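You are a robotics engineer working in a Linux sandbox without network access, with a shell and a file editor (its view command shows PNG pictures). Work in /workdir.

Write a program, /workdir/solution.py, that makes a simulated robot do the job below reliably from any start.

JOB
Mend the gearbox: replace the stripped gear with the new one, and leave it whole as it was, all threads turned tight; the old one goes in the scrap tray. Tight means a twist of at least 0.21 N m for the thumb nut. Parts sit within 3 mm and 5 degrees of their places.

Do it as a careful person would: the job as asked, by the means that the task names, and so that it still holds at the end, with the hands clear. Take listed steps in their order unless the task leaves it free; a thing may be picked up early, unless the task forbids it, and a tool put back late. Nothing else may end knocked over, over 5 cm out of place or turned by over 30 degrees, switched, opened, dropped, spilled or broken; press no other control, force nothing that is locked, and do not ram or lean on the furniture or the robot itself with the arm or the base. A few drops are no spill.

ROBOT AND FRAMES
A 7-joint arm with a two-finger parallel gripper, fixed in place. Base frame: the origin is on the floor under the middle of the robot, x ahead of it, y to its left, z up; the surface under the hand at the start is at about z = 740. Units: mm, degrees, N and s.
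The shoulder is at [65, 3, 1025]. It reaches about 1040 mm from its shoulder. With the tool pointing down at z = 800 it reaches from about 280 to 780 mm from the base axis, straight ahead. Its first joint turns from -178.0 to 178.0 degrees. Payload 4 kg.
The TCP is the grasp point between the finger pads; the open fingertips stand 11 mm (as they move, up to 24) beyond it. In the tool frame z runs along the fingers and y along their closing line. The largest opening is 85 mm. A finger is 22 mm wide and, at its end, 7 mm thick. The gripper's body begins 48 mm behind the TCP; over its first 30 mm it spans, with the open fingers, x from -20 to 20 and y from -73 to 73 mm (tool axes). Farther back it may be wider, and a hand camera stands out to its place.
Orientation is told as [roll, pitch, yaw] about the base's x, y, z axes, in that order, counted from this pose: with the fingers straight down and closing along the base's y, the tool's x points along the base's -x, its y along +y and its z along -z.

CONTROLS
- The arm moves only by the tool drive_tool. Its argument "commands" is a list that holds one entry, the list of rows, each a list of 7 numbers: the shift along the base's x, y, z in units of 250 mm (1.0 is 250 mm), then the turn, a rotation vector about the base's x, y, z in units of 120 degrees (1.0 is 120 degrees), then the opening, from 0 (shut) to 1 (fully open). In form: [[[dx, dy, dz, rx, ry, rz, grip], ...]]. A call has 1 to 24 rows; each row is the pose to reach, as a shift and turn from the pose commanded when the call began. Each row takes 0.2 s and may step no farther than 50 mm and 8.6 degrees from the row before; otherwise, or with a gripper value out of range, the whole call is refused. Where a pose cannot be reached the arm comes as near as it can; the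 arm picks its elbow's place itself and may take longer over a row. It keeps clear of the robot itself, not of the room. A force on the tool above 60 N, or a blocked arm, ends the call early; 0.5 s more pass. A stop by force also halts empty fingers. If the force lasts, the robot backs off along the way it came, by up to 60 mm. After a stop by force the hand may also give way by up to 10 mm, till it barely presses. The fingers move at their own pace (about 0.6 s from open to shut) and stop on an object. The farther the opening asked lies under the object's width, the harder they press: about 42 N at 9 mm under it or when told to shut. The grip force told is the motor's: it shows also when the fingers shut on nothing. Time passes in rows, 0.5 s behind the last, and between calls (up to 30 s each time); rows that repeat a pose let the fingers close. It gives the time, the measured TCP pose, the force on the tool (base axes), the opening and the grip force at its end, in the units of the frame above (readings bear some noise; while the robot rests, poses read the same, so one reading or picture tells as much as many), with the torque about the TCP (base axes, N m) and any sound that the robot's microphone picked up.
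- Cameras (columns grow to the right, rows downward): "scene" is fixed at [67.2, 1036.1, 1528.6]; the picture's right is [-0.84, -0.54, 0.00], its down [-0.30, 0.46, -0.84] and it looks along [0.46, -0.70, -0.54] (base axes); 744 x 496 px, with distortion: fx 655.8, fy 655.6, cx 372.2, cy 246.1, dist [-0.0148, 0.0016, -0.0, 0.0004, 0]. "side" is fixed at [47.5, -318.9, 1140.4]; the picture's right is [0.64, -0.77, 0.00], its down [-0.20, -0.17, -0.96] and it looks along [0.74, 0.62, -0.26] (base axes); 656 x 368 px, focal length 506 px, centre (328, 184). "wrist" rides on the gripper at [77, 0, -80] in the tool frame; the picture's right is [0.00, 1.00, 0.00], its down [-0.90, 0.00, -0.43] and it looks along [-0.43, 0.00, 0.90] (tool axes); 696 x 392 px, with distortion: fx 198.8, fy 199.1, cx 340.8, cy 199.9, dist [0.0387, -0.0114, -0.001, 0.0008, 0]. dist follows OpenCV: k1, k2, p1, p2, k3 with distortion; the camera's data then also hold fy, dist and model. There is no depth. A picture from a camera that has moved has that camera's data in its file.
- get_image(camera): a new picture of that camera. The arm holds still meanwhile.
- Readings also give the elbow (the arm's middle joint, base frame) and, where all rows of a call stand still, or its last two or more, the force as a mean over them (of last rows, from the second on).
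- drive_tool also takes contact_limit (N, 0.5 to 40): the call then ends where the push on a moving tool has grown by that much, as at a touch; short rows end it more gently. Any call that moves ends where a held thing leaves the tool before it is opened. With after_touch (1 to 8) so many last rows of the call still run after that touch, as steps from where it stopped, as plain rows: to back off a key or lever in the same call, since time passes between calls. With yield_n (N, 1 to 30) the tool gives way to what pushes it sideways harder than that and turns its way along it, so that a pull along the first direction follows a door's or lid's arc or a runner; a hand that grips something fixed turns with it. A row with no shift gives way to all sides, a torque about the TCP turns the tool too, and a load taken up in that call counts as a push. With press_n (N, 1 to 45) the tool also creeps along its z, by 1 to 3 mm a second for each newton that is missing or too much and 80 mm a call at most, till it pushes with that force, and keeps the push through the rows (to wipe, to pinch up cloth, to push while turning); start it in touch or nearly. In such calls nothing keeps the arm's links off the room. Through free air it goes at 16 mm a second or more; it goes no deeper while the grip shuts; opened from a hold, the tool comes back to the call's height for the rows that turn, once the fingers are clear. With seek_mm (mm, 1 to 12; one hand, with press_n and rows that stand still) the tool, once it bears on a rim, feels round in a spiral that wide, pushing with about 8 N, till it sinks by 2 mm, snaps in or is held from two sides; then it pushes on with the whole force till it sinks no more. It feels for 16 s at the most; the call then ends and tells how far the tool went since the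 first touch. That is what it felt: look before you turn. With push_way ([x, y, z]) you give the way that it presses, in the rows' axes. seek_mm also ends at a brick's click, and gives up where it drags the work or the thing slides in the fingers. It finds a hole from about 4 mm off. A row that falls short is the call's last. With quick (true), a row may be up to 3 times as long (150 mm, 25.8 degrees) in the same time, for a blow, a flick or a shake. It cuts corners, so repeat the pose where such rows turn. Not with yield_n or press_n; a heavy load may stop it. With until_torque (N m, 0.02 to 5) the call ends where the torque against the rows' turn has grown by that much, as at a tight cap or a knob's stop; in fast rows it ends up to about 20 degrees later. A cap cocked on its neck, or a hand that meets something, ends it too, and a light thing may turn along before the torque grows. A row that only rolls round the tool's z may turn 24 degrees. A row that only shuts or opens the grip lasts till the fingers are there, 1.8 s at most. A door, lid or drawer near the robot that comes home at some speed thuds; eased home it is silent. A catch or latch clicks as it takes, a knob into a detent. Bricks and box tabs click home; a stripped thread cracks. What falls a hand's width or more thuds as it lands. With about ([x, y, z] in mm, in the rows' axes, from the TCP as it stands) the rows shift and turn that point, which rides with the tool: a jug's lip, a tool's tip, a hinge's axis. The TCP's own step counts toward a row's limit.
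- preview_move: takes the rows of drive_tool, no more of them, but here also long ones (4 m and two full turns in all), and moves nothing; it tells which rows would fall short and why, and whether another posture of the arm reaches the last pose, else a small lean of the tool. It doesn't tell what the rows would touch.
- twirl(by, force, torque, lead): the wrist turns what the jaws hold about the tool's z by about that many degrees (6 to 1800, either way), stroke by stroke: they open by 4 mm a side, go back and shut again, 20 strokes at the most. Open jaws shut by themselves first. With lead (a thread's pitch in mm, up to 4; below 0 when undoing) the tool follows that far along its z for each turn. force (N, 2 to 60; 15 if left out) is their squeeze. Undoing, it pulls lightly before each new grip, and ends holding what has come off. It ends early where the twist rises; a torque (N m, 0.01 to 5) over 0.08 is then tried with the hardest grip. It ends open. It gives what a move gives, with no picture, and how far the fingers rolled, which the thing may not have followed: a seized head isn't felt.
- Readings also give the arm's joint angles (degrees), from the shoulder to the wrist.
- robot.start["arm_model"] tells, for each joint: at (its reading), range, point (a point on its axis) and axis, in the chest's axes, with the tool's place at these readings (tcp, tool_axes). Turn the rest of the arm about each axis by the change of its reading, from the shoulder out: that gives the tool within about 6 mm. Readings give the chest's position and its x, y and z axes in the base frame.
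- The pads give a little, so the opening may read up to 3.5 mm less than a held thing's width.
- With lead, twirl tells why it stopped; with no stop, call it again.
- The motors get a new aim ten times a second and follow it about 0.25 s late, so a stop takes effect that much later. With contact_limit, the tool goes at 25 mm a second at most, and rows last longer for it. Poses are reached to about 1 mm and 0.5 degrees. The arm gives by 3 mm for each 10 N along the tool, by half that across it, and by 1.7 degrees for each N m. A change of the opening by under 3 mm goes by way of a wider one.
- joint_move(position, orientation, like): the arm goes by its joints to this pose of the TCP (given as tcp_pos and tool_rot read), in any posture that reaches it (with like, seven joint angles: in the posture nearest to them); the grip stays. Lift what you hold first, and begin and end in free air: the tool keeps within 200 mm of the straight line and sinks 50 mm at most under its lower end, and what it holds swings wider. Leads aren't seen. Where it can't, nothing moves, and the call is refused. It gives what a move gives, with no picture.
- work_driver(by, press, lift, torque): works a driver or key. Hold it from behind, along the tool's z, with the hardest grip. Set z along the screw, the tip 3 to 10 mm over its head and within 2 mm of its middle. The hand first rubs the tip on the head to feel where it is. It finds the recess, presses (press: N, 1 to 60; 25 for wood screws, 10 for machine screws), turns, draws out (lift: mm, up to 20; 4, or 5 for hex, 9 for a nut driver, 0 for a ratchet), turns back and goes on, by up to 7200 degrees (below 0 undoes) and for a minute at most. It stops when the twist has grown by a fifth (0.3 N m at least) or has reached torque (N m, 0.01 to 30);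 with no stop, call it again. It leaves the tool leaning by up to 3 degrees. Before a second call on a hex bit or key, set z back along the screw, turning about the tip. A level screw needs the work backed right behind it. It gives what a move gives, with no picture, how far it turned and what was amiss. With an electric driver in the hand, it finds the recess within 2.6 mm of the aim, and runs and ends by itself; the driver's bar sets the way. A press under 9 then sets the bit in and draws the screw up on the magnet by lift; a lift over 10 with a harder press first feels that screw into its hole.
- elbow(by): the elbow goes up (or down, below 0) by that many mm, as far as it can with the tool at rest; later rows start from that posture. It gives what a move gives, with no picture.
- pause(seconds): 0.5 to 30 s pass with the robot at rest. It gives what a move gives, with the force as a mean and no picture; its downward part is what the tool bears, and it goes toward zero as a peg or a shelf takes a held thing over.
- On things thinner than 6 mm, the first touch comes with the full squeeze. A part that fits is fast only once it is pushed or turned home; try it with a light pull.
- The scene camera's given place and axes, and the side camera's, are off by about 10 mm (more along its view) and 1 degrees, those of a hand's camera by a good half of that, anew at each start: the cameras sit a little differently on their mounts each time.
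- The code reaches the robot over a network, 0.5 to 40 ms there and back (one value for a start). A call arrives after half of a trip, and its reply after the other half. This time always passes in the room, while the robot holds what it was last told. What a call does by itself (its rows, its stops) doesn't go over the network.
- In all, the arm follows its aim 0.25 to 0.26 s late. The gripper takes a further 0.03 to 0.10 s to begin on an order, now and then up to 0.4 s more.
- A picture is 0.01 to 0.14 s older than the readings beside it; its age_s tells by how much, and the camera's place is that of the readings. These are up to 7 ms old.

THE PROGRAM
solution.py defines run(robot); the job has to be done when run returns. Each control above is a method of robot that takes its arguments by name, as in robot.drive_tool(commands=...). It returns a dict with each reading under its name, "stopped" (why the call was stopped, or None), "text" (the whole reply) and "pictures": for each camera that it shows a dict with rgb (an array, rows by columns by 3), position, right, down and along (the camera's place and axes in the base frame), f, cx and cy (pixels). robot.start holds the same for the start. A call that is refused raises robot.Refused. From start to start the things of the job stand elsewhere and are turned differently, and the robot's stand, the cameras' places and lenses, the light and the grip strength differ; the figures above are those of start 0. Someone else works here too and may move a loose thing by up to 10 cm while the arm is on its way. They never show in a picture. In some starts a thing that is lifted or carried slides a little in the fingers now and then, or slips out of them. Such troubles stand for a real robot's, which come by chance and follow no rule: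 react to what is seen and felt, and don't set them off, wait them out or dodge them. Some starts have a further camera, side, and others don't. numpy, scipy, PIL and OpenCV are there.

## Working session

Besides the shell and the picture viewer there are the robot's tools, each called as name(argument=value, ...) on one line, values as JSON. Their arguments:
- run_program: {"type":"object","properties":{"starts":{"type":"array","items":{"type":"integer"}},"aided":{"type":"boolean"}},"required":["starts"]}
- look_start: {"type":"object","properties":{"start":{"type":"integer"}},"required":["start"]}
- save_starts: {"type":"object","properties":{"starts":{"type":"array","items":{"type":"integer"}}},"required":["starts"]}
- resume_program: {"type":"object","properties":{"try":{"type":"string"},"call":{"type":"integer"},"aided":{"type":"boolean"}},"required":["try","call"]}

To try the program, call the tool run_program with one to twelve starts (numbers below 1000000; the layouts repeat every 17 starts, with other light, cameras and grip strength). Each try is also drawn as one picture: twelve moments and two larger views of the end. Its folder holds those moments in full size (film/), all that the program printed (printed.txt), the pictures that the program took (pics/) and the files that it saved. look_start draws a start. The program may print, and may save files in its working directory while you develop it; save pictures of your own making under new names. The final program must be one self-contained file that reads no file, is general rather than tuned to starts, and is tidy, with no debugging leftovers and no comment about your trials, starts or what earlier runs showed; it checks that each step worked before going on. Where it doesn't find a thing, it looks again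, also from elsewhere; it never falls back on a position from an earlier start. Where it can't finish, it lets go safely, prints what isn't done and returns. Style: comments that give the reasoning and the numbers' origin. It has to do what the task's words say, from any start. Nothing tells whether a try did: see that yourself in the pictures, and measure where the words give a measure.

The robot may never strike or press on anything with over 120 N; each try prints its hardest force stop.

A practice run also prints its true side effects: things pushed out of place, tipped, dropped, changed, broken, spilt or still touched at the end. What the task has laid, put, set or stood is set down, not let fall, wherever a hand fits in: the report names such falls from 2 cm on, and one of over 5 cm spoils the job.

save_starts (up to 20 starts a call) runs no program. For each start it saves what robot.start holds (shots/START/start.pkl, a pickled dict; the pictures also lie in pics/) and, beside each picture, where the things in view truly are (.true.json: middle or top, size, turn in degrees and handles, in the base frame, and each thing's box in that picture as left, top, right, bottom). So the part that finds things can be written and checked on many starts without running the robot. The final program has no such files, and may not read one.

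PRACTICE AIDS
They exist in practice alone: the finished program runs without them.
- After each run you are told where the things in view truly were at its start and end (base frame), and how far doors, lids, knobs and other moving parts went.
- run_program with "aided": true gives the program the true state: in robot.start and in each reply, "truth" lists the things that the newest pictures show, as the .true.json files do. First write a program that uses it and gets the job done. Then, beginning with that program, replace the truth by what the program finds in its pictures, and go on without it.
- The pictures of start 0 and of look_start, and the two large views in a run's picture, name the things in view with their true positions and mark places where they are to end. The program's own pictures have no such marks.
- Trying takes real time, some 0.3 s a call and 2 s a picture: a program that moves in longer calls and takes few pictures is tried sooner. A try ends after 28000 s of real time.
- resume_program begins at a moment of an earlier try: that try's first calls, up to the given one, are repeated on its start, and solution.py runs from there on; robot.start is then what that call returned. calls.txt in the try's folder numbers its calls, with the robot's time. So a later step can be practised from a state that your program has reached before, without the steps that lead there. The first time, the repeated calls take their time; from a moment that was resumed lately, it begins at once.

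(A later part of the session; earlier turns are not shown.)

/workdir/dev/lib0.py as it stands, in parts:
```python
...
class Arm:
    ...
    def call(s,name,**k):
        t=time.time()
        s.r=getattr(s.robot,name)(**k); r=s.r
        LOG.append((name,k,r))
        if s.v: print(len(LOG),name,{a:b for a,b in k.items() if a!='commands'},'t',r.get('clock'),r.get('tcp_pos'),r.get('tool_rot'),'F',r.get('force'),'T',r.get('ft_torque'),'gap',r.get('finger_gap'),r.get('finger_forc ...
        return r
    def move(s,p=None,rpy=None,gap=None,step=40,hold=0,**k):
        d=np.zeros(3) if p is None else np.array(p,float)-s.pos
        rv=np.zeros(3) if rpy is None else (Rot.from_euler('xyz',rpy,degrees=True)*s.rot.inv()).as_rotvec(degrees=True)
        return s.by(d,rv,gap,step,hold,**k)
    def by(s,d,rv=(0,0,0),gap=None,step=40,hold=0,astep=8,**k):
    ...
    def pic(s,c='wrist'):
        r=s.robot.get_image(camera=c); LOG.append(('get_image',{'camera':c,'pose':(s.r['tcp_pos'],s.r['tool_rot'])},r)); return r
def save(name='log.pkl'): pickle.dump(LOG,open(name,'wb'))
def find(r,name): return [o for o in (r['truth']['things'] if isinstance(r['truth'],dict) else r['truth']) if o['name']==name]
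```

```bash
cd /workdir; ls runs/002_start0 runs/002_start0/pics; grep -v "^\[{\|^{" runs/002_start0/printed.txt | cut -c1-260; head -5 runs/002_start0/calls.txt | cut -c1-200
cat > dev/mont.py <<'E'
import sys,glob
from PIL import Image,ImageDraw
out=sys.argv[1]; cols=int(sys.argv[2]); crop=sys.argv[3]; sc=float(sys.argv[4]); fs=sys.argv[5:]
ims=[]
for f in fs:
    im=Image.open(f).convert('RGB')
    if crop!='-': im=im.crop(tuple(map(int,crop.split(','))))
    im=im.resize((int(im.width*sc),int(im.height*sc)),Image.LANCZOS); ImageDraw.Draw(im).text((2,2),f.replace('runs/','').replace('pics/',''),fill=(255,0,255)); ims.append(im)
w=max(i.width for i in ims);h=max(i.height for i in ims)
M=Image.new('RGB',(w*cols,h*((len(ims)+cols-1)//cols)))
for i,im in enumerate(ims): M.paste(im,(i%cols*w,i//cols*h))
M.save(out)
E
python3 dev/mont.py pics/a.png 3 150,60,550,340 1.5 runs/002_start0/pics/*wrist.png
```

```text
runs/002_start0:
calls.txt
film
film.png
log.pkl
pics
printed.txt
solution.py

runs/002_start0/pics:
000_scene.json
000_scene.png
000_side.json
000_side.png
000_wrist.json
000_wrist.png
002_wrist.json
002_wrist.png
004_wrist.json
004_wrist.png
007_wrist.json
007_wrist.png
009_wrist.json
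009_wrist.png
011_wrist.json
011_wrist.png
013_wrist.json
013_wrist.png
016_wrist.json
016_wrist.png
018_wrist.json
018_wrist.png
020_wrist.json
020_wrist.png
023_wrist.json
023_wrist.png
024_side.json
024_side.png
025_scene.json
025_scene.png
028_wrist.json
028_wrist.png
029_side.json
029_side.png
032_wrist.json
032_wrist.png
033_side.json
033_side.png
1 drive_tool {} t 2.4 [639.9, 208.9, 932.1] [-0.2, 0.1, -0.1] F [-1.0, -0.4, 0.7] T [0.02, -0.01, -0.05] gap 85.4 0.0 None [] ["joints allow a turn about the tool's z of: [310.0, -40.0]"]
3 drive_tool {} t 3.6 [640.7, 90.3, 934.6] [0.1, -0.1, -0.1] F [0.5, 0.6, 1.0] T [0.05, 0.03, 0.02] gap 85.4 0.0 None [] ["joints allow a turn about the tool's z of: [330.0, -40.0]"]
5 drive_tool {} t 5.0 [579.6, 209.3, 861.3] [-0.1, -0.1, 0.1] F [-0.6, -0.4, 1.3] T [0.05, -0.03, 0.07] gap 85.4 0.0 None [] ["joints allow a turn about the tool's z of: [300.0, -60.0]"]
7 drive_tool {} t 6.1 [641.4, 210.5, 851.7] [0.0, 0.1, 0.2] F [0.0, -0.1, 0.2] T [-0.06, -0.05, 0.04] gap 85.4 0.1 None [] ["joints allow a turn about the tool's z of: [310.0, -50.0]"]
9 drive_tool {} t 8.8 [638.4, 211.1, 854.3] [0.5, 0.1, 52.3] F [0.4, 0.7, 0.3] T [-0.02, -0.02, 0.03] gap 85.4 0.1 None [] ['out of reach, approached as far as the arm can: row 8 (row 8: joint 7 at its end (1 is at the shoulder); short by 0.0 mm and 8.0 degree
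11 drive_tool {} t 9.6 [638.5, 211.1, 854.7] [0.4, 0.1, 52.3] F [0.5, -0.5, 0.4] T [0.04, 0.0, -0.03] gap 85.4 0.0 None [] ['out of reach, approached as far as the arm can: row 1 (row 1: joint 7 at its end (1 is at the shoulder); short by 1.0 mm and 8.0 degree
13 drive_tool {} t 13.2 [639.8, 209.8, 852.5] [-0.2, -0.1, -60.2] F [0.0, -0.2, -0.5] T [-0.04, -0.02, 0.0] gap 85.4 0.0 None [] ["joints allow a turn about the tool's z of: [240.0, -110.0]"]
15 drive_tool {} t 14.5 [640.4, 210.5, 853.4] [0.1, -0.1, -89.9] F [0.9, 0.1, -0.4] T [-0.03, 0.03, 0.04] gap 85.4 0.0 None [] ["joints allow a turn about the tool's z of: [210.0, -140.0]"]
17 drive_tool {} t 17.5 [599.0, 209.3, 844.6] [-0.2, -30.1, 0.3] F [-0.8, 0.0, 0.3] T [-0.01, 0.05, 0.02] gap 85.4 0.0 None [] ["joints allow a turn about the tool's z of: [270.0, -90.0]"]
19 drive_tool {} t 18.9 [641.3, 124.5, 852.1] [0.4, 0.5, 0.0] F [0.3, -0.1, 0.1] T [-0.03, -0.05, 0.0] gap 85.4 0.1 None [] ["joints allow a turn about the tool's z of: [330.0, -40.0]"]
23 drive_tool {} t 20.3 [640.4, 123.9, 853.0] [-0.3, -0.4, -0.1] F [-0.3, -0.2, 0.7] T [0.0, 0.01, 0.02] gap 45.3 0.0 None [] ["joints allow a turn about the tool's z of: [320.0, -40.0]"]
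24 drive_tool {'contact_limit': 5} t 21.8 [638.9, 122.9, 827.0] [-0.1, 0.4, -0.1] F [0.3, 0.4, -0.5] T [0.0, -0.01, -0.03] gap 45.3 0.1 None [] ["joints allow a turn about the tool's z of: [320.0, -40.0]"]
27 twirl {'by': -1800, 'lead': -1.25, 'torque': 0.6} t 92.0 [640.0, 124.1, 829.5] [0.1, 0.0, 20.1] F [0.3, 0.3, -0.5] T [0.03, -0.03, 0.03] gap 44.9 0.0 None [] ['mean force: [-0.08, -0.25, 0.02]', 'fingers rolled: -740.0', 'strokes: 5']
1 2.4 s drive_tool
2 2.4 s get_image
3 3.6 s drive_tool
4 3.7 s get_image
5 5.0 s drive_tool
```

View /workdir/pics/a.png

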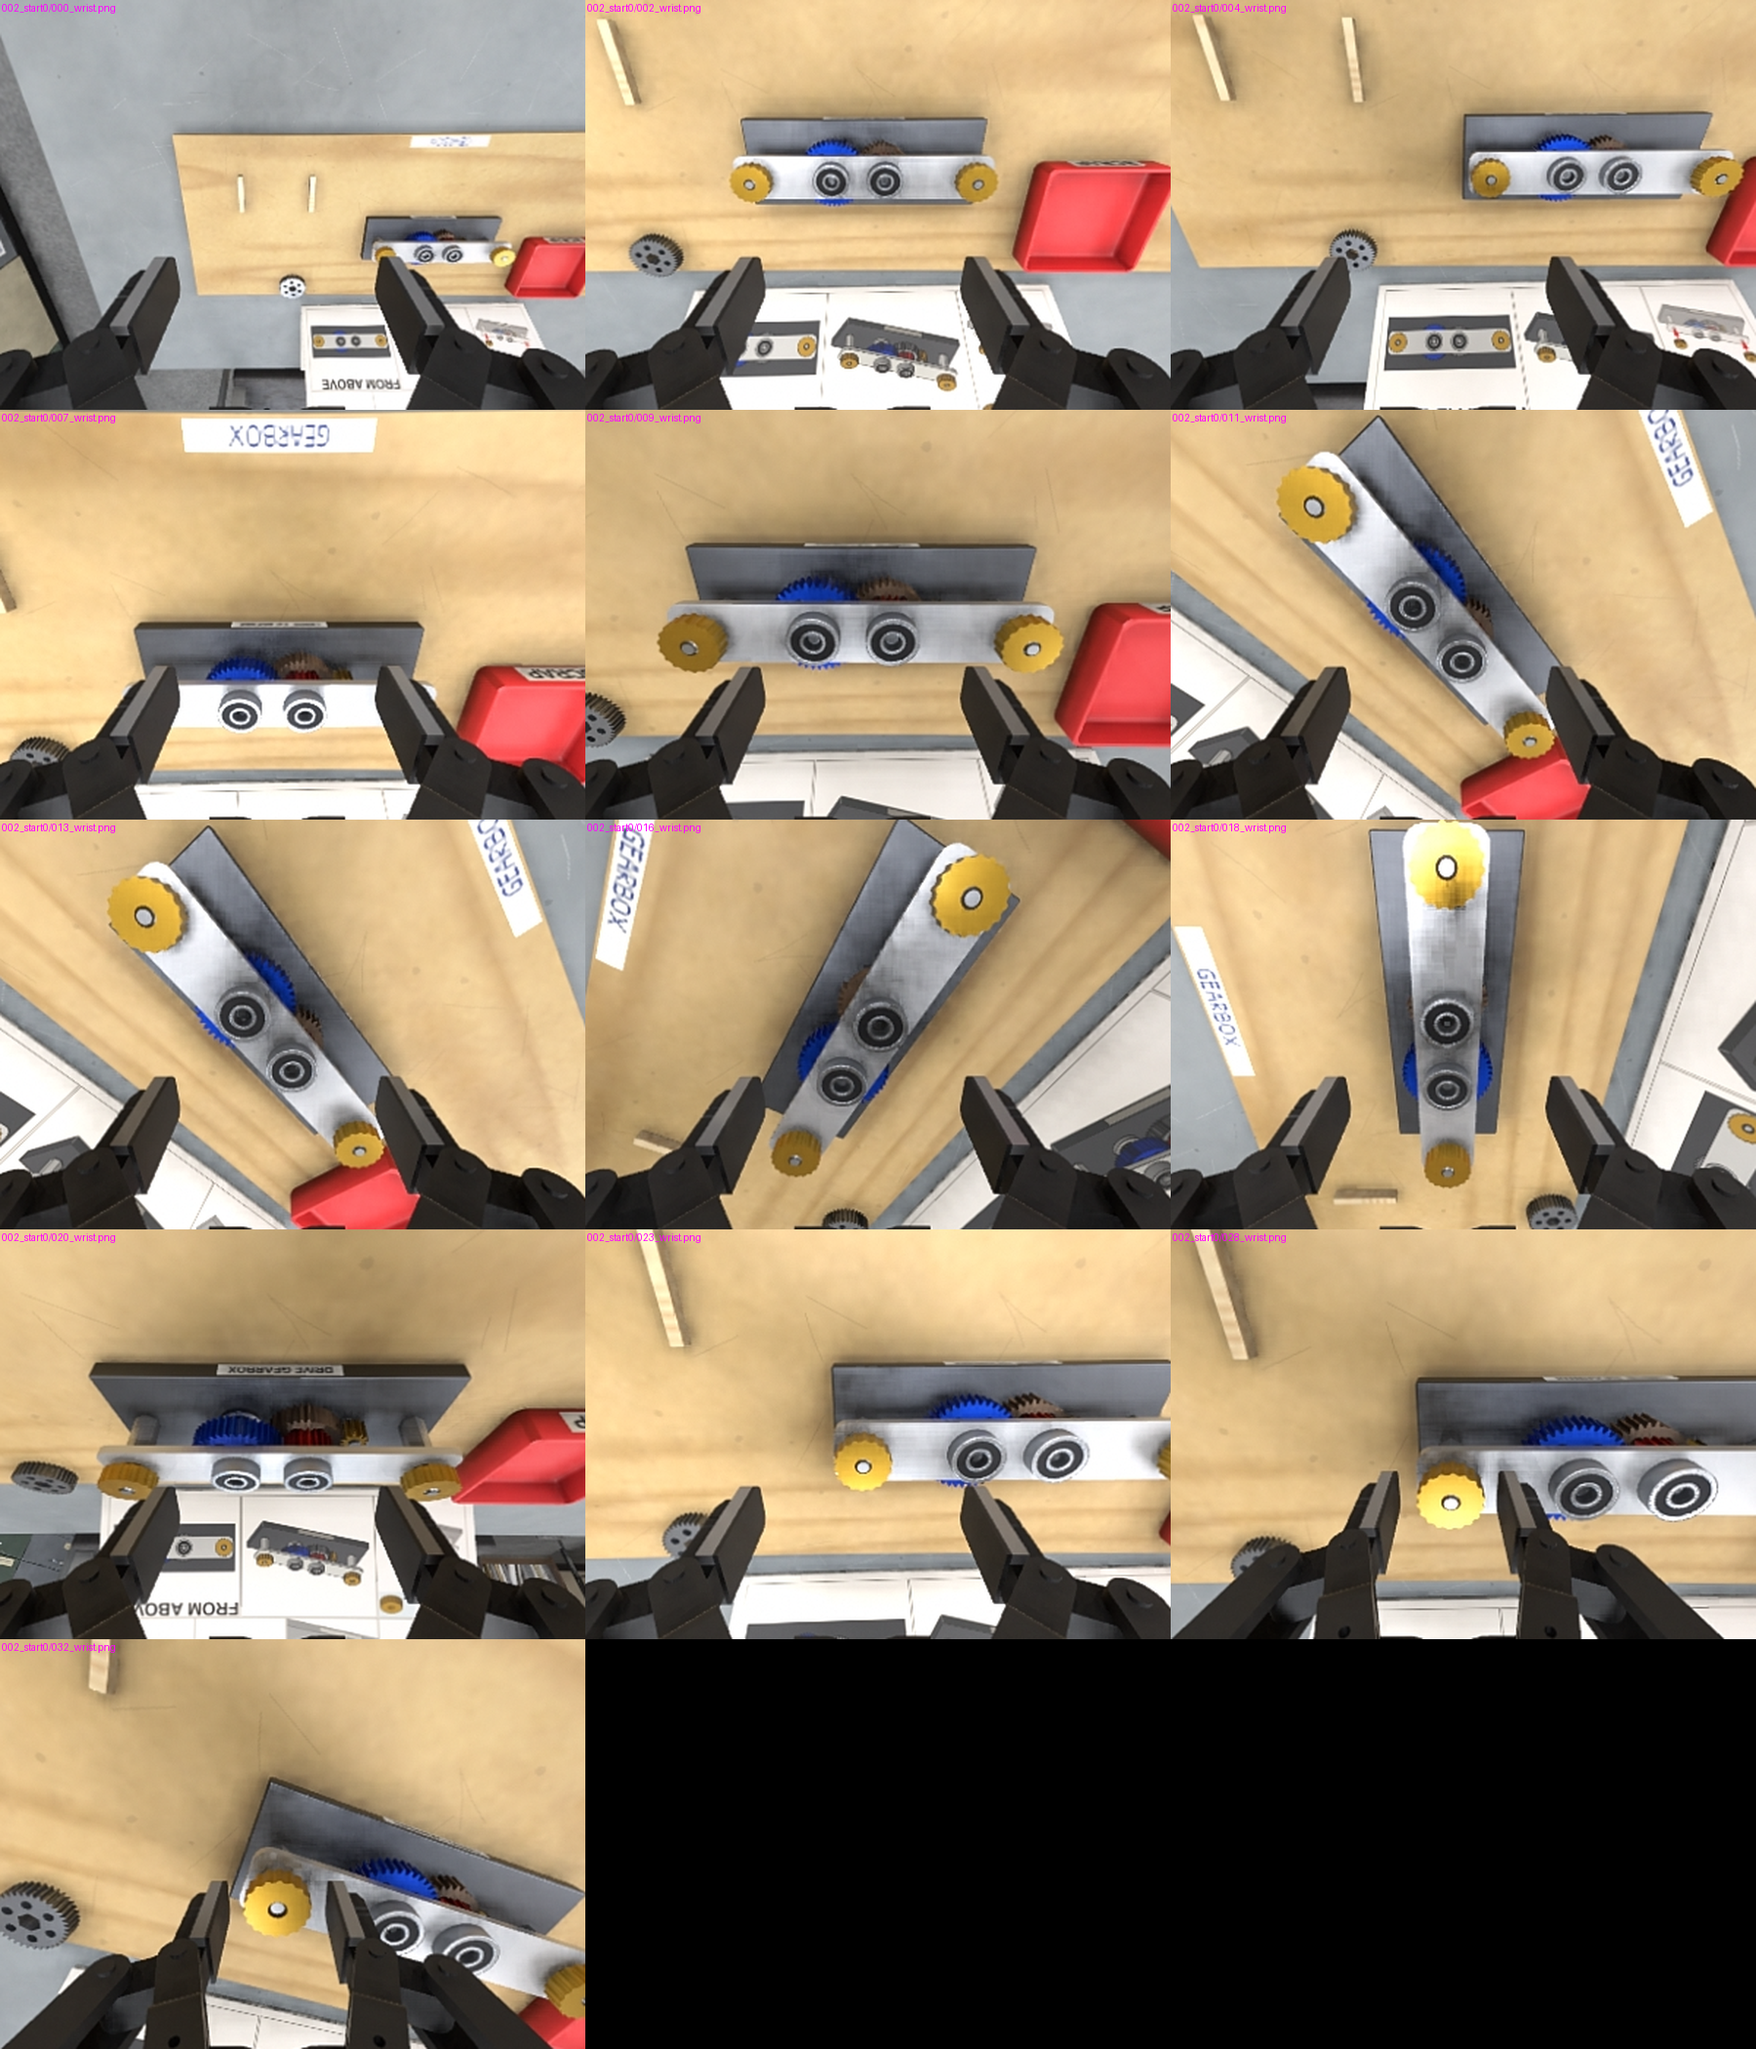

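```bash
cd /workdir; sed -i "s/'chest position','chest axes')\]/'chest position','chest axes',\"joints allow a turn about the tool's z of\")]/; s/,list(r\['pictures'\]),/,'j7',r['joint angles'][6],/" dev/lib0.py
cat >> dev/lib0.py <<'E'
def show(r,*names):
    print('   TRUE',[(o['name'],o['centre'],o['yaw'],o['tilt']) for n in names for o in find(r,n)])
E
cat > dev/e2.py <<'E'
def run(robot):
    a=Arm(robot)
    try:
        for i in range(4):
            t=time.time()
            r=a.call('twirl',by=-1800,lead=-1.25)
            print(time.time()-t)
            show(a.pic(),'thumb nut')
            if r['finger_force']>2: break
        a.by((0,0,25),step=5); show(a.pic(),'thumb nut'); a.pic('side')
    finally: save()
E
cat dev/lib0.py dev/e2.py > solution.py
python3 -c "
import pickle,numpy as np
from scipy.spatial.transform import Rotation as R
for n,k,r in pickle.load(open('runs/002_start0/log.pkl','rb')):
    if n=='get_image' and k['camera']=='wrist':
        p=r['pictures']['wrist']; Rt=R.from_euler('xyz',k['pose'][1],degrees=True).as_matrix()@np.diag([-1,1,-1])
        print(np.round(Rt.T@(p['position']-k['pose'][0]),2),np.round(Rt.T@p['along'],4),np.round(Rt.T@p['right'],4),p['age_s'])
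"
```

```text
[ 76.84   0.19 -78.87] [-0.4306  0.0015  0.9026] [ 3.0e-04  1.0e+00 -1.4e-03] 0.137
[ 76.26   0.   -79.03] [-0.4319  0.0023  0.9019] [ 0.0015  1.     -0.0017] 0.112
[ 76.76   0.1  -79.13] [-0.4302  0.0011  0.9028] [ 2.1e-03  1.0e+00 -1.0e-04] 0.122
[ 7.664e+01  7.000e-02 -7.947e+01] [-0.4314  0.0011  0.9021] [ 1.e-03  1.e+00 -8.e-04] 0.124
[ 76.81  -0.18 -79.27] [-4.304e-01 -2.000e-04  9.026e-01] [0.0014 1.     0.001 ] 0.119
[ 76.8   -0.18 -79.37] [-4.303e-01 -1.000e-04  9.028e-01] [1.2000e-03 1.0001e+00 7.0000e-04] 0.112
[ 76.92   0.18 -79.14] [-4.305e-01  1.000e-04  9.026e-01] [1.5e-03 1.0e+00 6.0e-04] 0.131
[ 76.96   0.27 -79.53] [-4.295e-01  7.000e-04  9.031e-01] [ 5.e-04  1.e+00 -5.e-04] 0.118
[ 77.12  -0.12 -78.92] [-4.306e-01  9.000e-04  9.027e-01] [ 9.e-04  1.e+00 -7.e-04] 0.121
[ 7.639e+01  5.000e-02 -7.924e+01] [-4.301e-01 -1.000e-04  9.028e-01] [0.0018 1.     0.001 ] 0.13
[ 76.45   0.13 -78.97] [-4.311e-01  1.000e-04  9.023e-01] [1.1e-03 1.0e+00 5.0e-04] 0.127
[ 76.64  -0.36 -79.  ] [-4.311e-01  9.000e-04  9.023e-01] [ 1.3e-03  1.0e+00 -5.0e-04] 0.122
```

resume_program(try="002_start0", call=27, aided=true)

```text
start 0: the program ran to its end; ended at 278 s after 9 calls; force stops 0; side effects: none; picture: runs/003_start0/film.png
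truly, at the start (base frame, mm): new gear middle [744.0, -12.0, 758.0], turned 68.0 degrees; small gear middle [640.0, 226.0, 788.0], turned -90.0 degrees; large gear middle [640.0, 185.0, 788.0], turned -90.0 degrees; gearbox cover middle [640.0, 210.0, 803.0], turned -90.0 degrees; thumb nut middle [640.0, 296.0, 808.0], turned -90.0 degrees; thumb nut middle [640.0, 124.0, 808.0], turned -90.0 degrees; stripped gear middle [640.0, 226.0, 776.0], turned -90.0 degrees; scrap tray top [695.0, 425.0, 755.0], turned -90.0 degrees; gearbox base middle [640.0, 210.0, 784.0], turned -90.0 degrees; gearbox kit board middle [620.0, 210.0, 751.0], turned -90.0 degrees
truly, at the end (base frame, mm): new gear middle [744.0, -12.0, 758.0], turned 68.0 degrees; small gear middle [640.0, 226.0, 788.0], turned -90.0 degrees; large gear middle [640.0, 184.0, 788.0], turned -90.0 degrees; gearbox cover middle [640.0, 210.0, 803.0], turned -90.0 degrees; thumb nut middle [640.0, 296.0, 808.0], turned -90.0 degrees; thumb nut middle [639.0, 127.0, 818.0], turned -98.0 degrees; stripped gear middle [640.0, 226.0, 776.0], turned -90.0 degrees; scrap tray top [695.0, 425.0, 755.0], turned -90.0 degrees; gearbox base middle [640.0, 210.0, 784.0], turned -90.0 degrees; gearbox kit board middle [620.0, 210.0, 751.0], turned -90.0 degrees; drive gearbox leaflet middle [894.0, 219.0, 873.0], turned -89.0 degrees; scrap tray middle [695.0, 425.0, 765.0], turned -90.0 degrees
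1 twirl {'by': -1800, 'lead': -1.25} t 162.4 [640.5, 124.2, 832.1] [-0.6, 0.0, 20.2] F [0.3, 0.1, 0.4] T [0.02, 0.02, -0.01] gap 44.9 0.0 None j7 147.8 ['mean force: [0.19, 0.22, 0.15]', 'fingers rolled: -720.0', 'strokes: 5']
111.72172927856445
   TRUE [('thumb nut', [640.0, 296.0, 808.0], -90.0, 0), ('thumb nut', [640.0, 124.0, 813.0], -70.0, 0)]
3 twirl {'by': -1800, 'lead': -1.25} t 232.9 [639.8, 123.6, 835.0] [0.1, -0.2, 20.5] F [0.0, 1.1, 0.2] T [0.0, -0.01, -0.03] gap 44.9 0.0 None j7 148.3 ['mean force: [-0.16, 0.29, -0.04]', 'fingers rolled: -720.0', 'strokes: 5']
107.86399435997009
   TRUE [('thumb nut', [640.0, 296.0, 808.0], -90.0, 0), ('thumb nut', [640.0, 124.0, 815.0], -71.0, 0)]
5 twirl {'by': -1800, 'lead': -1.25} t 276.4 [640.1, 124.2, 841.1] [0.5, 0.0, 20.2] F [-1.0, 0.9, 0.1] T [0.03, 0.0, -0.02] gap 27.6 41.8 it has come off its thread and is still held j7 148.6 ['fingers rolled: -361.0', 'strokes: 4', 'stopped: it has come off its thread and is still held']
64.31501865386963
   TRUE [('thumb nut', [640.0, 296.0, 808.0], -90.0, 0), ('thumb nut', [640.0, 124.0, 821.0], -92.0, 0)]
7 drive_tool {} t 278.0 [639.6, 124.8, 867.1] [0.4, 0.0, 20.3] F [0.8, 0.5, 0.2] T [0.01, -0.01, -0.02] gap 44.8 0.0 None j7 149.4 []
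   TRUE [('thumb nut', [640.0, 296.0, 808.0], -90.0, 0), ('thumb nut', [639.0, 127.0, 818.0], -98.0, 29)]
```

```bash
cd /workdir; cat >> dev/lib0.py <<'E'
def tip(gap): return float(np.interp(gap,[0,30,45,55,85],[24,23,21,19.5,11]))
def settle(a,p,rpy,**k):
    a.move(p,rpy,**k); a.move(p,rpy)
def roll(a,deg,pre=None,post=None,astep=23.5,**k):
    n=int(np.ceil(abs(deg)/astep)); rows=[]
    if pre is not None:
        a.grip=pre/85; rows.append([0,0,0,0,0,0,a.grip])
    rows+=[[0,0,0,0,0,deg*i/n/120,a.grip] for i in range(1,n+1)]
    return a.call('drive_tool',commands=[[[float(x) for x in q] for q in rows]],**k)
def pick(a,xy,ztip,w,yaw=-90,sq=0):
    z=ztip+tip(w)
    a.move((*xy,860),(0,0,yaw),gap=w+14); settle(a,(*xy,z),(0,0,yaw)); a.by((0,0,0),gap=sq)
def put(a,xy,ztip,w,yaw=-90):
    z=ztip+tip(w)
    a.move((*xy,865),(0,0,yaw)); a.move((*xy,z+6),(0,0,yaw)); a.by((0,0,-10),step=2,contact_limit=3); a.by((0,0,0),gap=w+14); a.move((*xy,860))
E
cat > dev/e3.py <<'E'
def run(robot):
    a=Arm(robot); t0=time.time()
    c=np.array(find(robot.start,'gearbox cover')[0]['centre'])[:2]
    try:
        a.call('joint_move',position=[c[0]-60,c[1],930],orientation=[0,0,-90],like=[np.degrees(np.arctan2(c[1],c[0]-120)),40,0,75,0,65,90]); print(a.r['joint angles']); a.pic()
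        for sgn in (-1,1):
            n=c+(0,86*sgn); z=827
            a.move((*n,860),(0,0,-90),gap=42); a.pic(); settle(a,(*n,z),(0,0,-90))
            for i in range(10):
                roll(a,-168-a.r['joint angles'][6],pre=40)
                a.move((*n,z+.5),(0,0,a.r['tool_rot'][2]))
                d=168-a.r['joint angles'][6]
                roll(a,d,pre=0 if i==0 else 24); z+=d/360*1.25
                if i>=6:
                    a.by((0,0,4),step=2,contact_limit=4)
                    if not a.r['stopped'] and a.r['force'][2]>-4: break
                    a.move((*n,z))
            a.move((*n,865)); show(a.pic(),'thumb nut')
            put(a,c+(-95,130+25*sgn),754,30); print(time.time()-t0)
        pick(a,c+(0,8),792,36); a.pic(); a.by((0,0,25),step=5,contact_limit=10); show(a.pic(),'gearbox cover','large gear','small gear')
        a.by((0,0,25)); put(a,c+(-85,-245+8),757,36); show(a.pic(),'gearbox cover')
        for d,z in ((0,830),(-70,850)):
            a.move((*(c+(0,d)),z),(0,0,-90),gap=85); a.pic()
        a.move((*c,850))
        pick(a,c+(0,16),784,30); a.pic(); a.by((0,0,35),step=5,contact_limit=10); show(a.pic(),'large gear','small gear','stripped gear'); a.by((0,0,20))
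        put(a,c+(-95,40),753,30);a.pic()
        pick(a,c+(0,-25.5),784,53); a.pic(); a.by((0,0,35),step=5,contact_limit=10); show(a.pic(),'large gear','small gear','stripped gear'); a.by((0,0,20))
        put(a,c+(-95,-30),753,53);a.pic()
        pick(a,c+(0,16),771,45); a.pic(); a.by((0,0,45),step=5,contact_limit=10); show(a.pic(),'large gear','small gear','stripped gear'); a.by((0,0,20))
        put(a,c+(-95,220),753,45);a.pic()
        a.move((*c,860),gap=85)
        for d,z,rpy in (((0,0),790,(0,0,-90)),((0,-60),790,(0,0,-90)),((0,-100),790,(0,0,-90)),((0,0),860,(0,0,-90)),((0,0),860,(0,0,-30)),((-10,0),835,(0,-30,-30))):
            a.move((*(c+d),z),rpy); a.pic()
        a.move((*(c+(0,-200)),900),(0,0,-90)); a.pic('side');a.pic('scene')
        print(time.time()-t0)
    finally: save()
E
cat dev/lib0.py dev/e3.py > solution.py
```

```text
(no output)
```

run_program(starts=[2,10], aided=true)

```text
start 2: the program ran to its end; ended at 288 s after 165 calls; force stops 0; side effects: none; picture: runs/004_start2/film.png
truly, at the start (base frame, mm): new gear middle [639.0, -301.0, 758.0], turned -100.0 degrees; small gear middle [640.0, -74.0, 788.0], turned -90.0 degrees; large gear middle [640.0, -116.0, 788.0], turned -90.0 degrees; gearbox cover middle [640.0, -90.0, 803.0], turned -90.0 degrees; thumb nut middle [640.0, -4.0, 808.0], turned -90.0 degrees; thumb nut middle [640.0, -176.0, 808.0], turned -90.0 degrees; stripped gear middle [640.0, -74.0, 776.0], turned -90.0 degrees; scrap tray top [695.0, 125.0, 755.0], turned -90.0 degrees; scrap tray middle [695.0, 125.0, 765.0], turned -90.0 degrees; gearbox base middle [640.0, -90.0, 784.0], turned -90.0 degrees; gearbox kit board middle [620.0, -90.0, 751.0], turned -90.0 degrees
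truly, at the end (base frame, mm): new gear middle [639.0, -301.0, 758.0], turned -100.0 degrees; gear spacer middle [640.0, -115.0, 776.0], turned -90.0 degrees; small gear middle [547.0, -49.0, 758.0], turned -90.0 degrees; large gear middle [546.0, -118.0, 758.0], turned -90.0 degrees; gearbox cover middle [552.0, -334.0, 768.0], turned -90.0 degrees; thumb nut middle [546.0, 66.0, 758.0], turned 112.0 degrees; thumb nut middle [547.0, 15.0, 758.0], turned -158.0 degrees; stripped gear middle [544.0, 132.0, 758.0], turned -90.0 degrees; scrap tray top [695.0, 125.0, 755.0], turned -90.0 degrees; gearbox base middle [640.0, -90.0, 784.0], turned -90.0 degrees; gearbox kit board middle [620.0, -90.0, 751.0], turned -90.0 degrees; drive gearbox leaflet middle [885.0, -116.0, 873.0], turned -91.0 degrees; scrap tray middle [695.0, 125.0, 765.0], turned -90.0 degrees
 0.03, -0.03] gap 44.6 35.2 None j7 67.0 []
   TRUE [('large gear', [546.0, -118.0, 758.0], -90.0, 0), ('small gear', [547.0, -49.0, 758.0], -90.0, 0), ('stripped gear', [639.0, -73.0, 821.0], -90.0, 0)]
143 drive_tool {} t 270.0 [639.7, -73.1, 857.6] [0.2, 0.0, -90.0] F [0.5, -0.1, -0.9] T [0.0, -0.04, -0.02] gap 44.6 34.7 None j7 67.9 []
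144 drive_tool {} t 271.7 [543.8, 127.0, 867.4] [-0.1, -0.1, -90.1] F [0.3, 0.3, -0.6] T [0.03, 0.0, -0.01] gap 44.6 34.5 None j7 40.1 []
145 drive_tool {} t 272.8 [543.8, 131.4, 778.0] [-0.2, -0.1, -90.0] F [-1.0, -0.2, -1.4] T [0.02, 0.0, -0.02] gap 44.6 35.1 None j7 34.6 []
146 drive_tool {'contact_limit': 3} t 274.0 [543.9, 131.8, 774.3] [-0.2, 0.0, -90.1] F [-0.2, 0.5, 1.5] T [-0.03, 0.02, 0.02] gap 44.6 34.3 stopped in row 3: the force on the tool changed by as much as was asked; the commanded pose now lies on the row's line, as far along as the tool got j7 34.4 ["stopped in row 3: the force on the tool changed by as much as was asked; the commanded pose now lies on the row's line, as far along as the tool got"]
147 drive_tool {} t 274.9 [544.0, 131.7, 774.4] [-0.2, 0.0, -90.1] F [-0.1, 0.6, -0.9] T [-0.01, -0.03, -0.01] gap 59.6 0.0 None j7 34.4 ['mean force: [0.09, -0.17, 0.1]']
148 drive_tool {} t 276.1 [545.2, 128.4, 860.4] [-0.1, 0.0, -90.1] F [-0.2, 0.1, -0.2] T [0.03, -0.03, -0.02] gap 59.6 0.0 None j7 40.1 []
150 drive_tool {} t 277.8 [639.7, -88.3, 862.0] [-0.2, 0.3, -90.0] F [0.1, 0.8, 0.3] T [-0.07, 0.02, 0.01] gap 85.4 0.1 None j7 70.3 []
151 drive_tool {} t 278.7 [640.7, -89.6, 788.8] [0.1, -0.3, -90.0] F [0.4, 1.0, 0.4] T [-0.01, 0.06, -0.06] gap 85.4 0.0 None j7 66.8 []
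153 drive_tool {} t 279.6 [641.8, -151.8, 788.0] [0.0, 0.1, -90.0] F [-0.4, 0.7, -0.5] T [-0.01, -0.01, 0.04] gap 85.4 0.1 None j7 74.8 []
155 drive_tool {} t 280.5 [640.2, -189.6, 790.0] [0.1, 0.0, -90.0] F [0.2, -0.5, -0.6] T [0.02, -0.03, -0.01] gap 85.4 0.1 None j7 78.8 []
157 drive_tool {} t 281.9 [639.4, -88.2, 862.0] [0.1, -0.2, -90.0] F [-0.3, -0.4, -0.7] T [0.02, 0.01, 0.02] gap 85.4 0.0 None j7 69.3 []
159 drive_tool {} t 284.0 [639.2, -91.0, 859.2] [-0.3, 0.1, -29.9] F [0.7, -0.5, -0.3] T [0.01, 0.0, 0.01] gap 85.4 0.1 None j7 125.3 []
161 drive_tool {} t 285.5 [628.7, -89.7, 835.5] [0.1, -30.2, -30.0] F [-0.3, 0.1, 0.8] T [0.02, -0.05, 0.02] gap 85.4 0.0 None j7 79.8 []
163 drive_tool {} t 288.0 [639.9, -291.1, 901.1] [0.0, 0.2, -90.2] F [0.4, -0.5, -0.1] T [-0.02, 0.0, 0.02] gap 85.4 0.1 None j7 98.5 []
492.2542314529419

start 10: the program ran to its end; ended at 289 s after 160 calls; force stops 0; side effects: none; picture: runs/004_start10/film.png
truly, at the start (base frame, mm): new gear middle [723.0, -141.0, 758.0], turned -87.0 degrees; small gear middle [640.0, 26.0, 788.0], turned -90.0 degrees; large gear middle [640.0, -16.0, 788.0], turned -90.0 degrees; gearbox cover middle [640.0, 10.0, 803.0], turned -90.0 degrees; thumb nut middle [640.0, 96.0, 808.0], turned -90.0 degrees; thumb nut middle [640.0, -76.0, 808.0], turned -90.0 degrees; stripped gear middle [640.0, 26.0, 776.0], turned -90.0 degrees; scrap tray top [695.0, 225.0, 755.0], turned -90.0 degrees; gearbox base middle [640.0, 10.0, 784.0], turned -90.0 degrees; gearbox kit board middle [620.0, 10.0, 751.0], turned -90.0 degrees
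truly, at the end (base frame, mm): new gear middle [723.0, -141.0, 758.0], turned -87.0 degrees; gear spacer middle [640.0, -15.0, 776.0], turned -90.0 degrees; small gear middle [541.0, 53.0, 767.0], turned -104.0 degrees; large gear middle [545.0, -20.0, 758.0], turned -90.0 degrees; gearbox cover middle [556.0, -235.0, 768.0], turned -90.0 degrees; thumb nut middle [544.0, 166.0, 758.0], turned 112.0 degrees; thumb nut middle [556.0, 40.0, 758.0], turned -84.0 degrees; stripped gear middle [640.0, 27.0, 776.0], turned -90.0 degrees; scrap tray top [695.0, 225.0, 755.0], turned -90.0 degrees; gearbox base middle [640.0, 10.0, 784.0], turned -90.0 degrees; gearbox kit board middle [620.0, 10.0, 751.0], turned -90.0 degrees; drive gearbox leaflet middle [896.0, -4.0, 873.0], turned -90.0 degrees; scrap tray middle [695.0, 225.0, 765.0], turned -90.0 degrees
w 1: the held thing left the tool; the commanded pose is now the measured one j7 64.9 ['stopped in row 1: the held thing left the tool; the commanded pose is now the measured one']
139 drive_tool {} t 270.0 [639.9, 28.6, 856.1] [-0.2, 0.3, -89.5] F [0.0, 1.9, 0.1] T [-0.19, -0.05, 0.01] gap 0.0 28.2 stopped in row 1: the held thing left the tool; the commanded pose is now the measured one j7 64.9 ['stopped in row 1: the held thing left the tool; the commanded pose is now the measured one']
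140 drive_tool {} t 272.4 [544.9, 228.3, 782.6] [0.2, -0.1, -90.3] F [-0.3, 0.0, 0.6] T [0.02, -0.02, -0.02] gap 0.0 28.6 None j7 35.8 []
141 drive_tool {'contact_limit': 3} t 274.1 [546.4, 227.6, 775.6] [0.2, -0.1, -90.3] F [-0.2, 0.2, 0.4] T [0.01, -0.02, -0.02] gap 0.0 28.2 stopped in row 5: the force on the tool changed by as much as was asked; the commanded pose now lies on the row's line, as far along as the tool got j7 35.8 ["stopped in row 5: the force on the tool changed by as much as was asked; the commanded pose now lies on the row's line, as far along as the tool got"]
142 drive_tool {} t 275.9 [545.3, 227.6, 774.6] [0.3, -0.1, -90.3] F [-0.2, -0.1, -1.4] T [0.03, 0.0, 0.0] gap 59.5 0.1 None j7 35.6 ['mean force: [0.31, -0.18, 0.27]']
143 drive_tool {} t 277.1 [544.0, 229.4, 860.8] [0.2, -0.1, -90.2] F [0.1, 0.2, 0.5] T [0.01, -0.01, -0.01] gap 59.5 0.1 None j7 39.5 []
145 drive_tool {} t 278.8 [642.2, 13.6, 857.2] [0.1, 0.1, -90.2] F [-0.4, 0.3, 0.2] T [-0.05, 0.0, 0.0] gap 85.1 0.1 None j7 66.0 []
146 drive_tool {} t 279.7 [640.1, 9.9, 790.5] [0.0, -0.2, -90.2] F [0.7, -0.2, 0.2] T [0.0, 0.01, -0.03] gap 85.1 0.1 None j7 64.1 []
148 drive_tool {} t 280.6 [638.6, -51.3, 790.3] [0.0, -0.1, -89.8] F [-0.4, 0.0, -0.2] T [-0.02, -0.01, 0.02] gap 85.1 0.2 None j7 69.9 []
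150 drive_tool {} t 281.4 [640.0, -89.7, 789.0] [0.1, 0.1, -89.7] F [-0.3, 0.4, 0.0] T [-0.04, -0.03, -0.01] gap 85.1 0.0 None j7 74.3 []
152 drive_tool {} t 282.7 [640.2, 8.4, 860.9] [-0.1, -0.1, -90.3] F [-0.8, 0.1, 0.6] T [0.02, -0.02, 0.01] gap 85.1 0.0 None j7 66.0 []
154 drive_tool {} t 284.8 [640.7, 10.3, 860.8] [0.2, 0.0, -30.1] F [0.8, -0.2, -0.1] T [-0.03, -0.01, -0.02] gap 85.1 0.0 None j7 120.0 []
156 drive_tool {} t 286.3 [629.9, 9.9, 836.5] [-0.4, -30.0, -30.0] F [0.5, 0.1, -0.1] T [0.02, 0.01, 0.01] gap 85.1 0.0 None j7 75.3 []
158 drive_tool {} t 288.6 [641.0, -191.1, 898.4] [0.1, 0.2, -89.7] F [0.2, 1.3, 0.1] T [-0.01, 0.02, -0.02] gap 85.1 0.0 None j7 92.6 []
484.67183685302734
```

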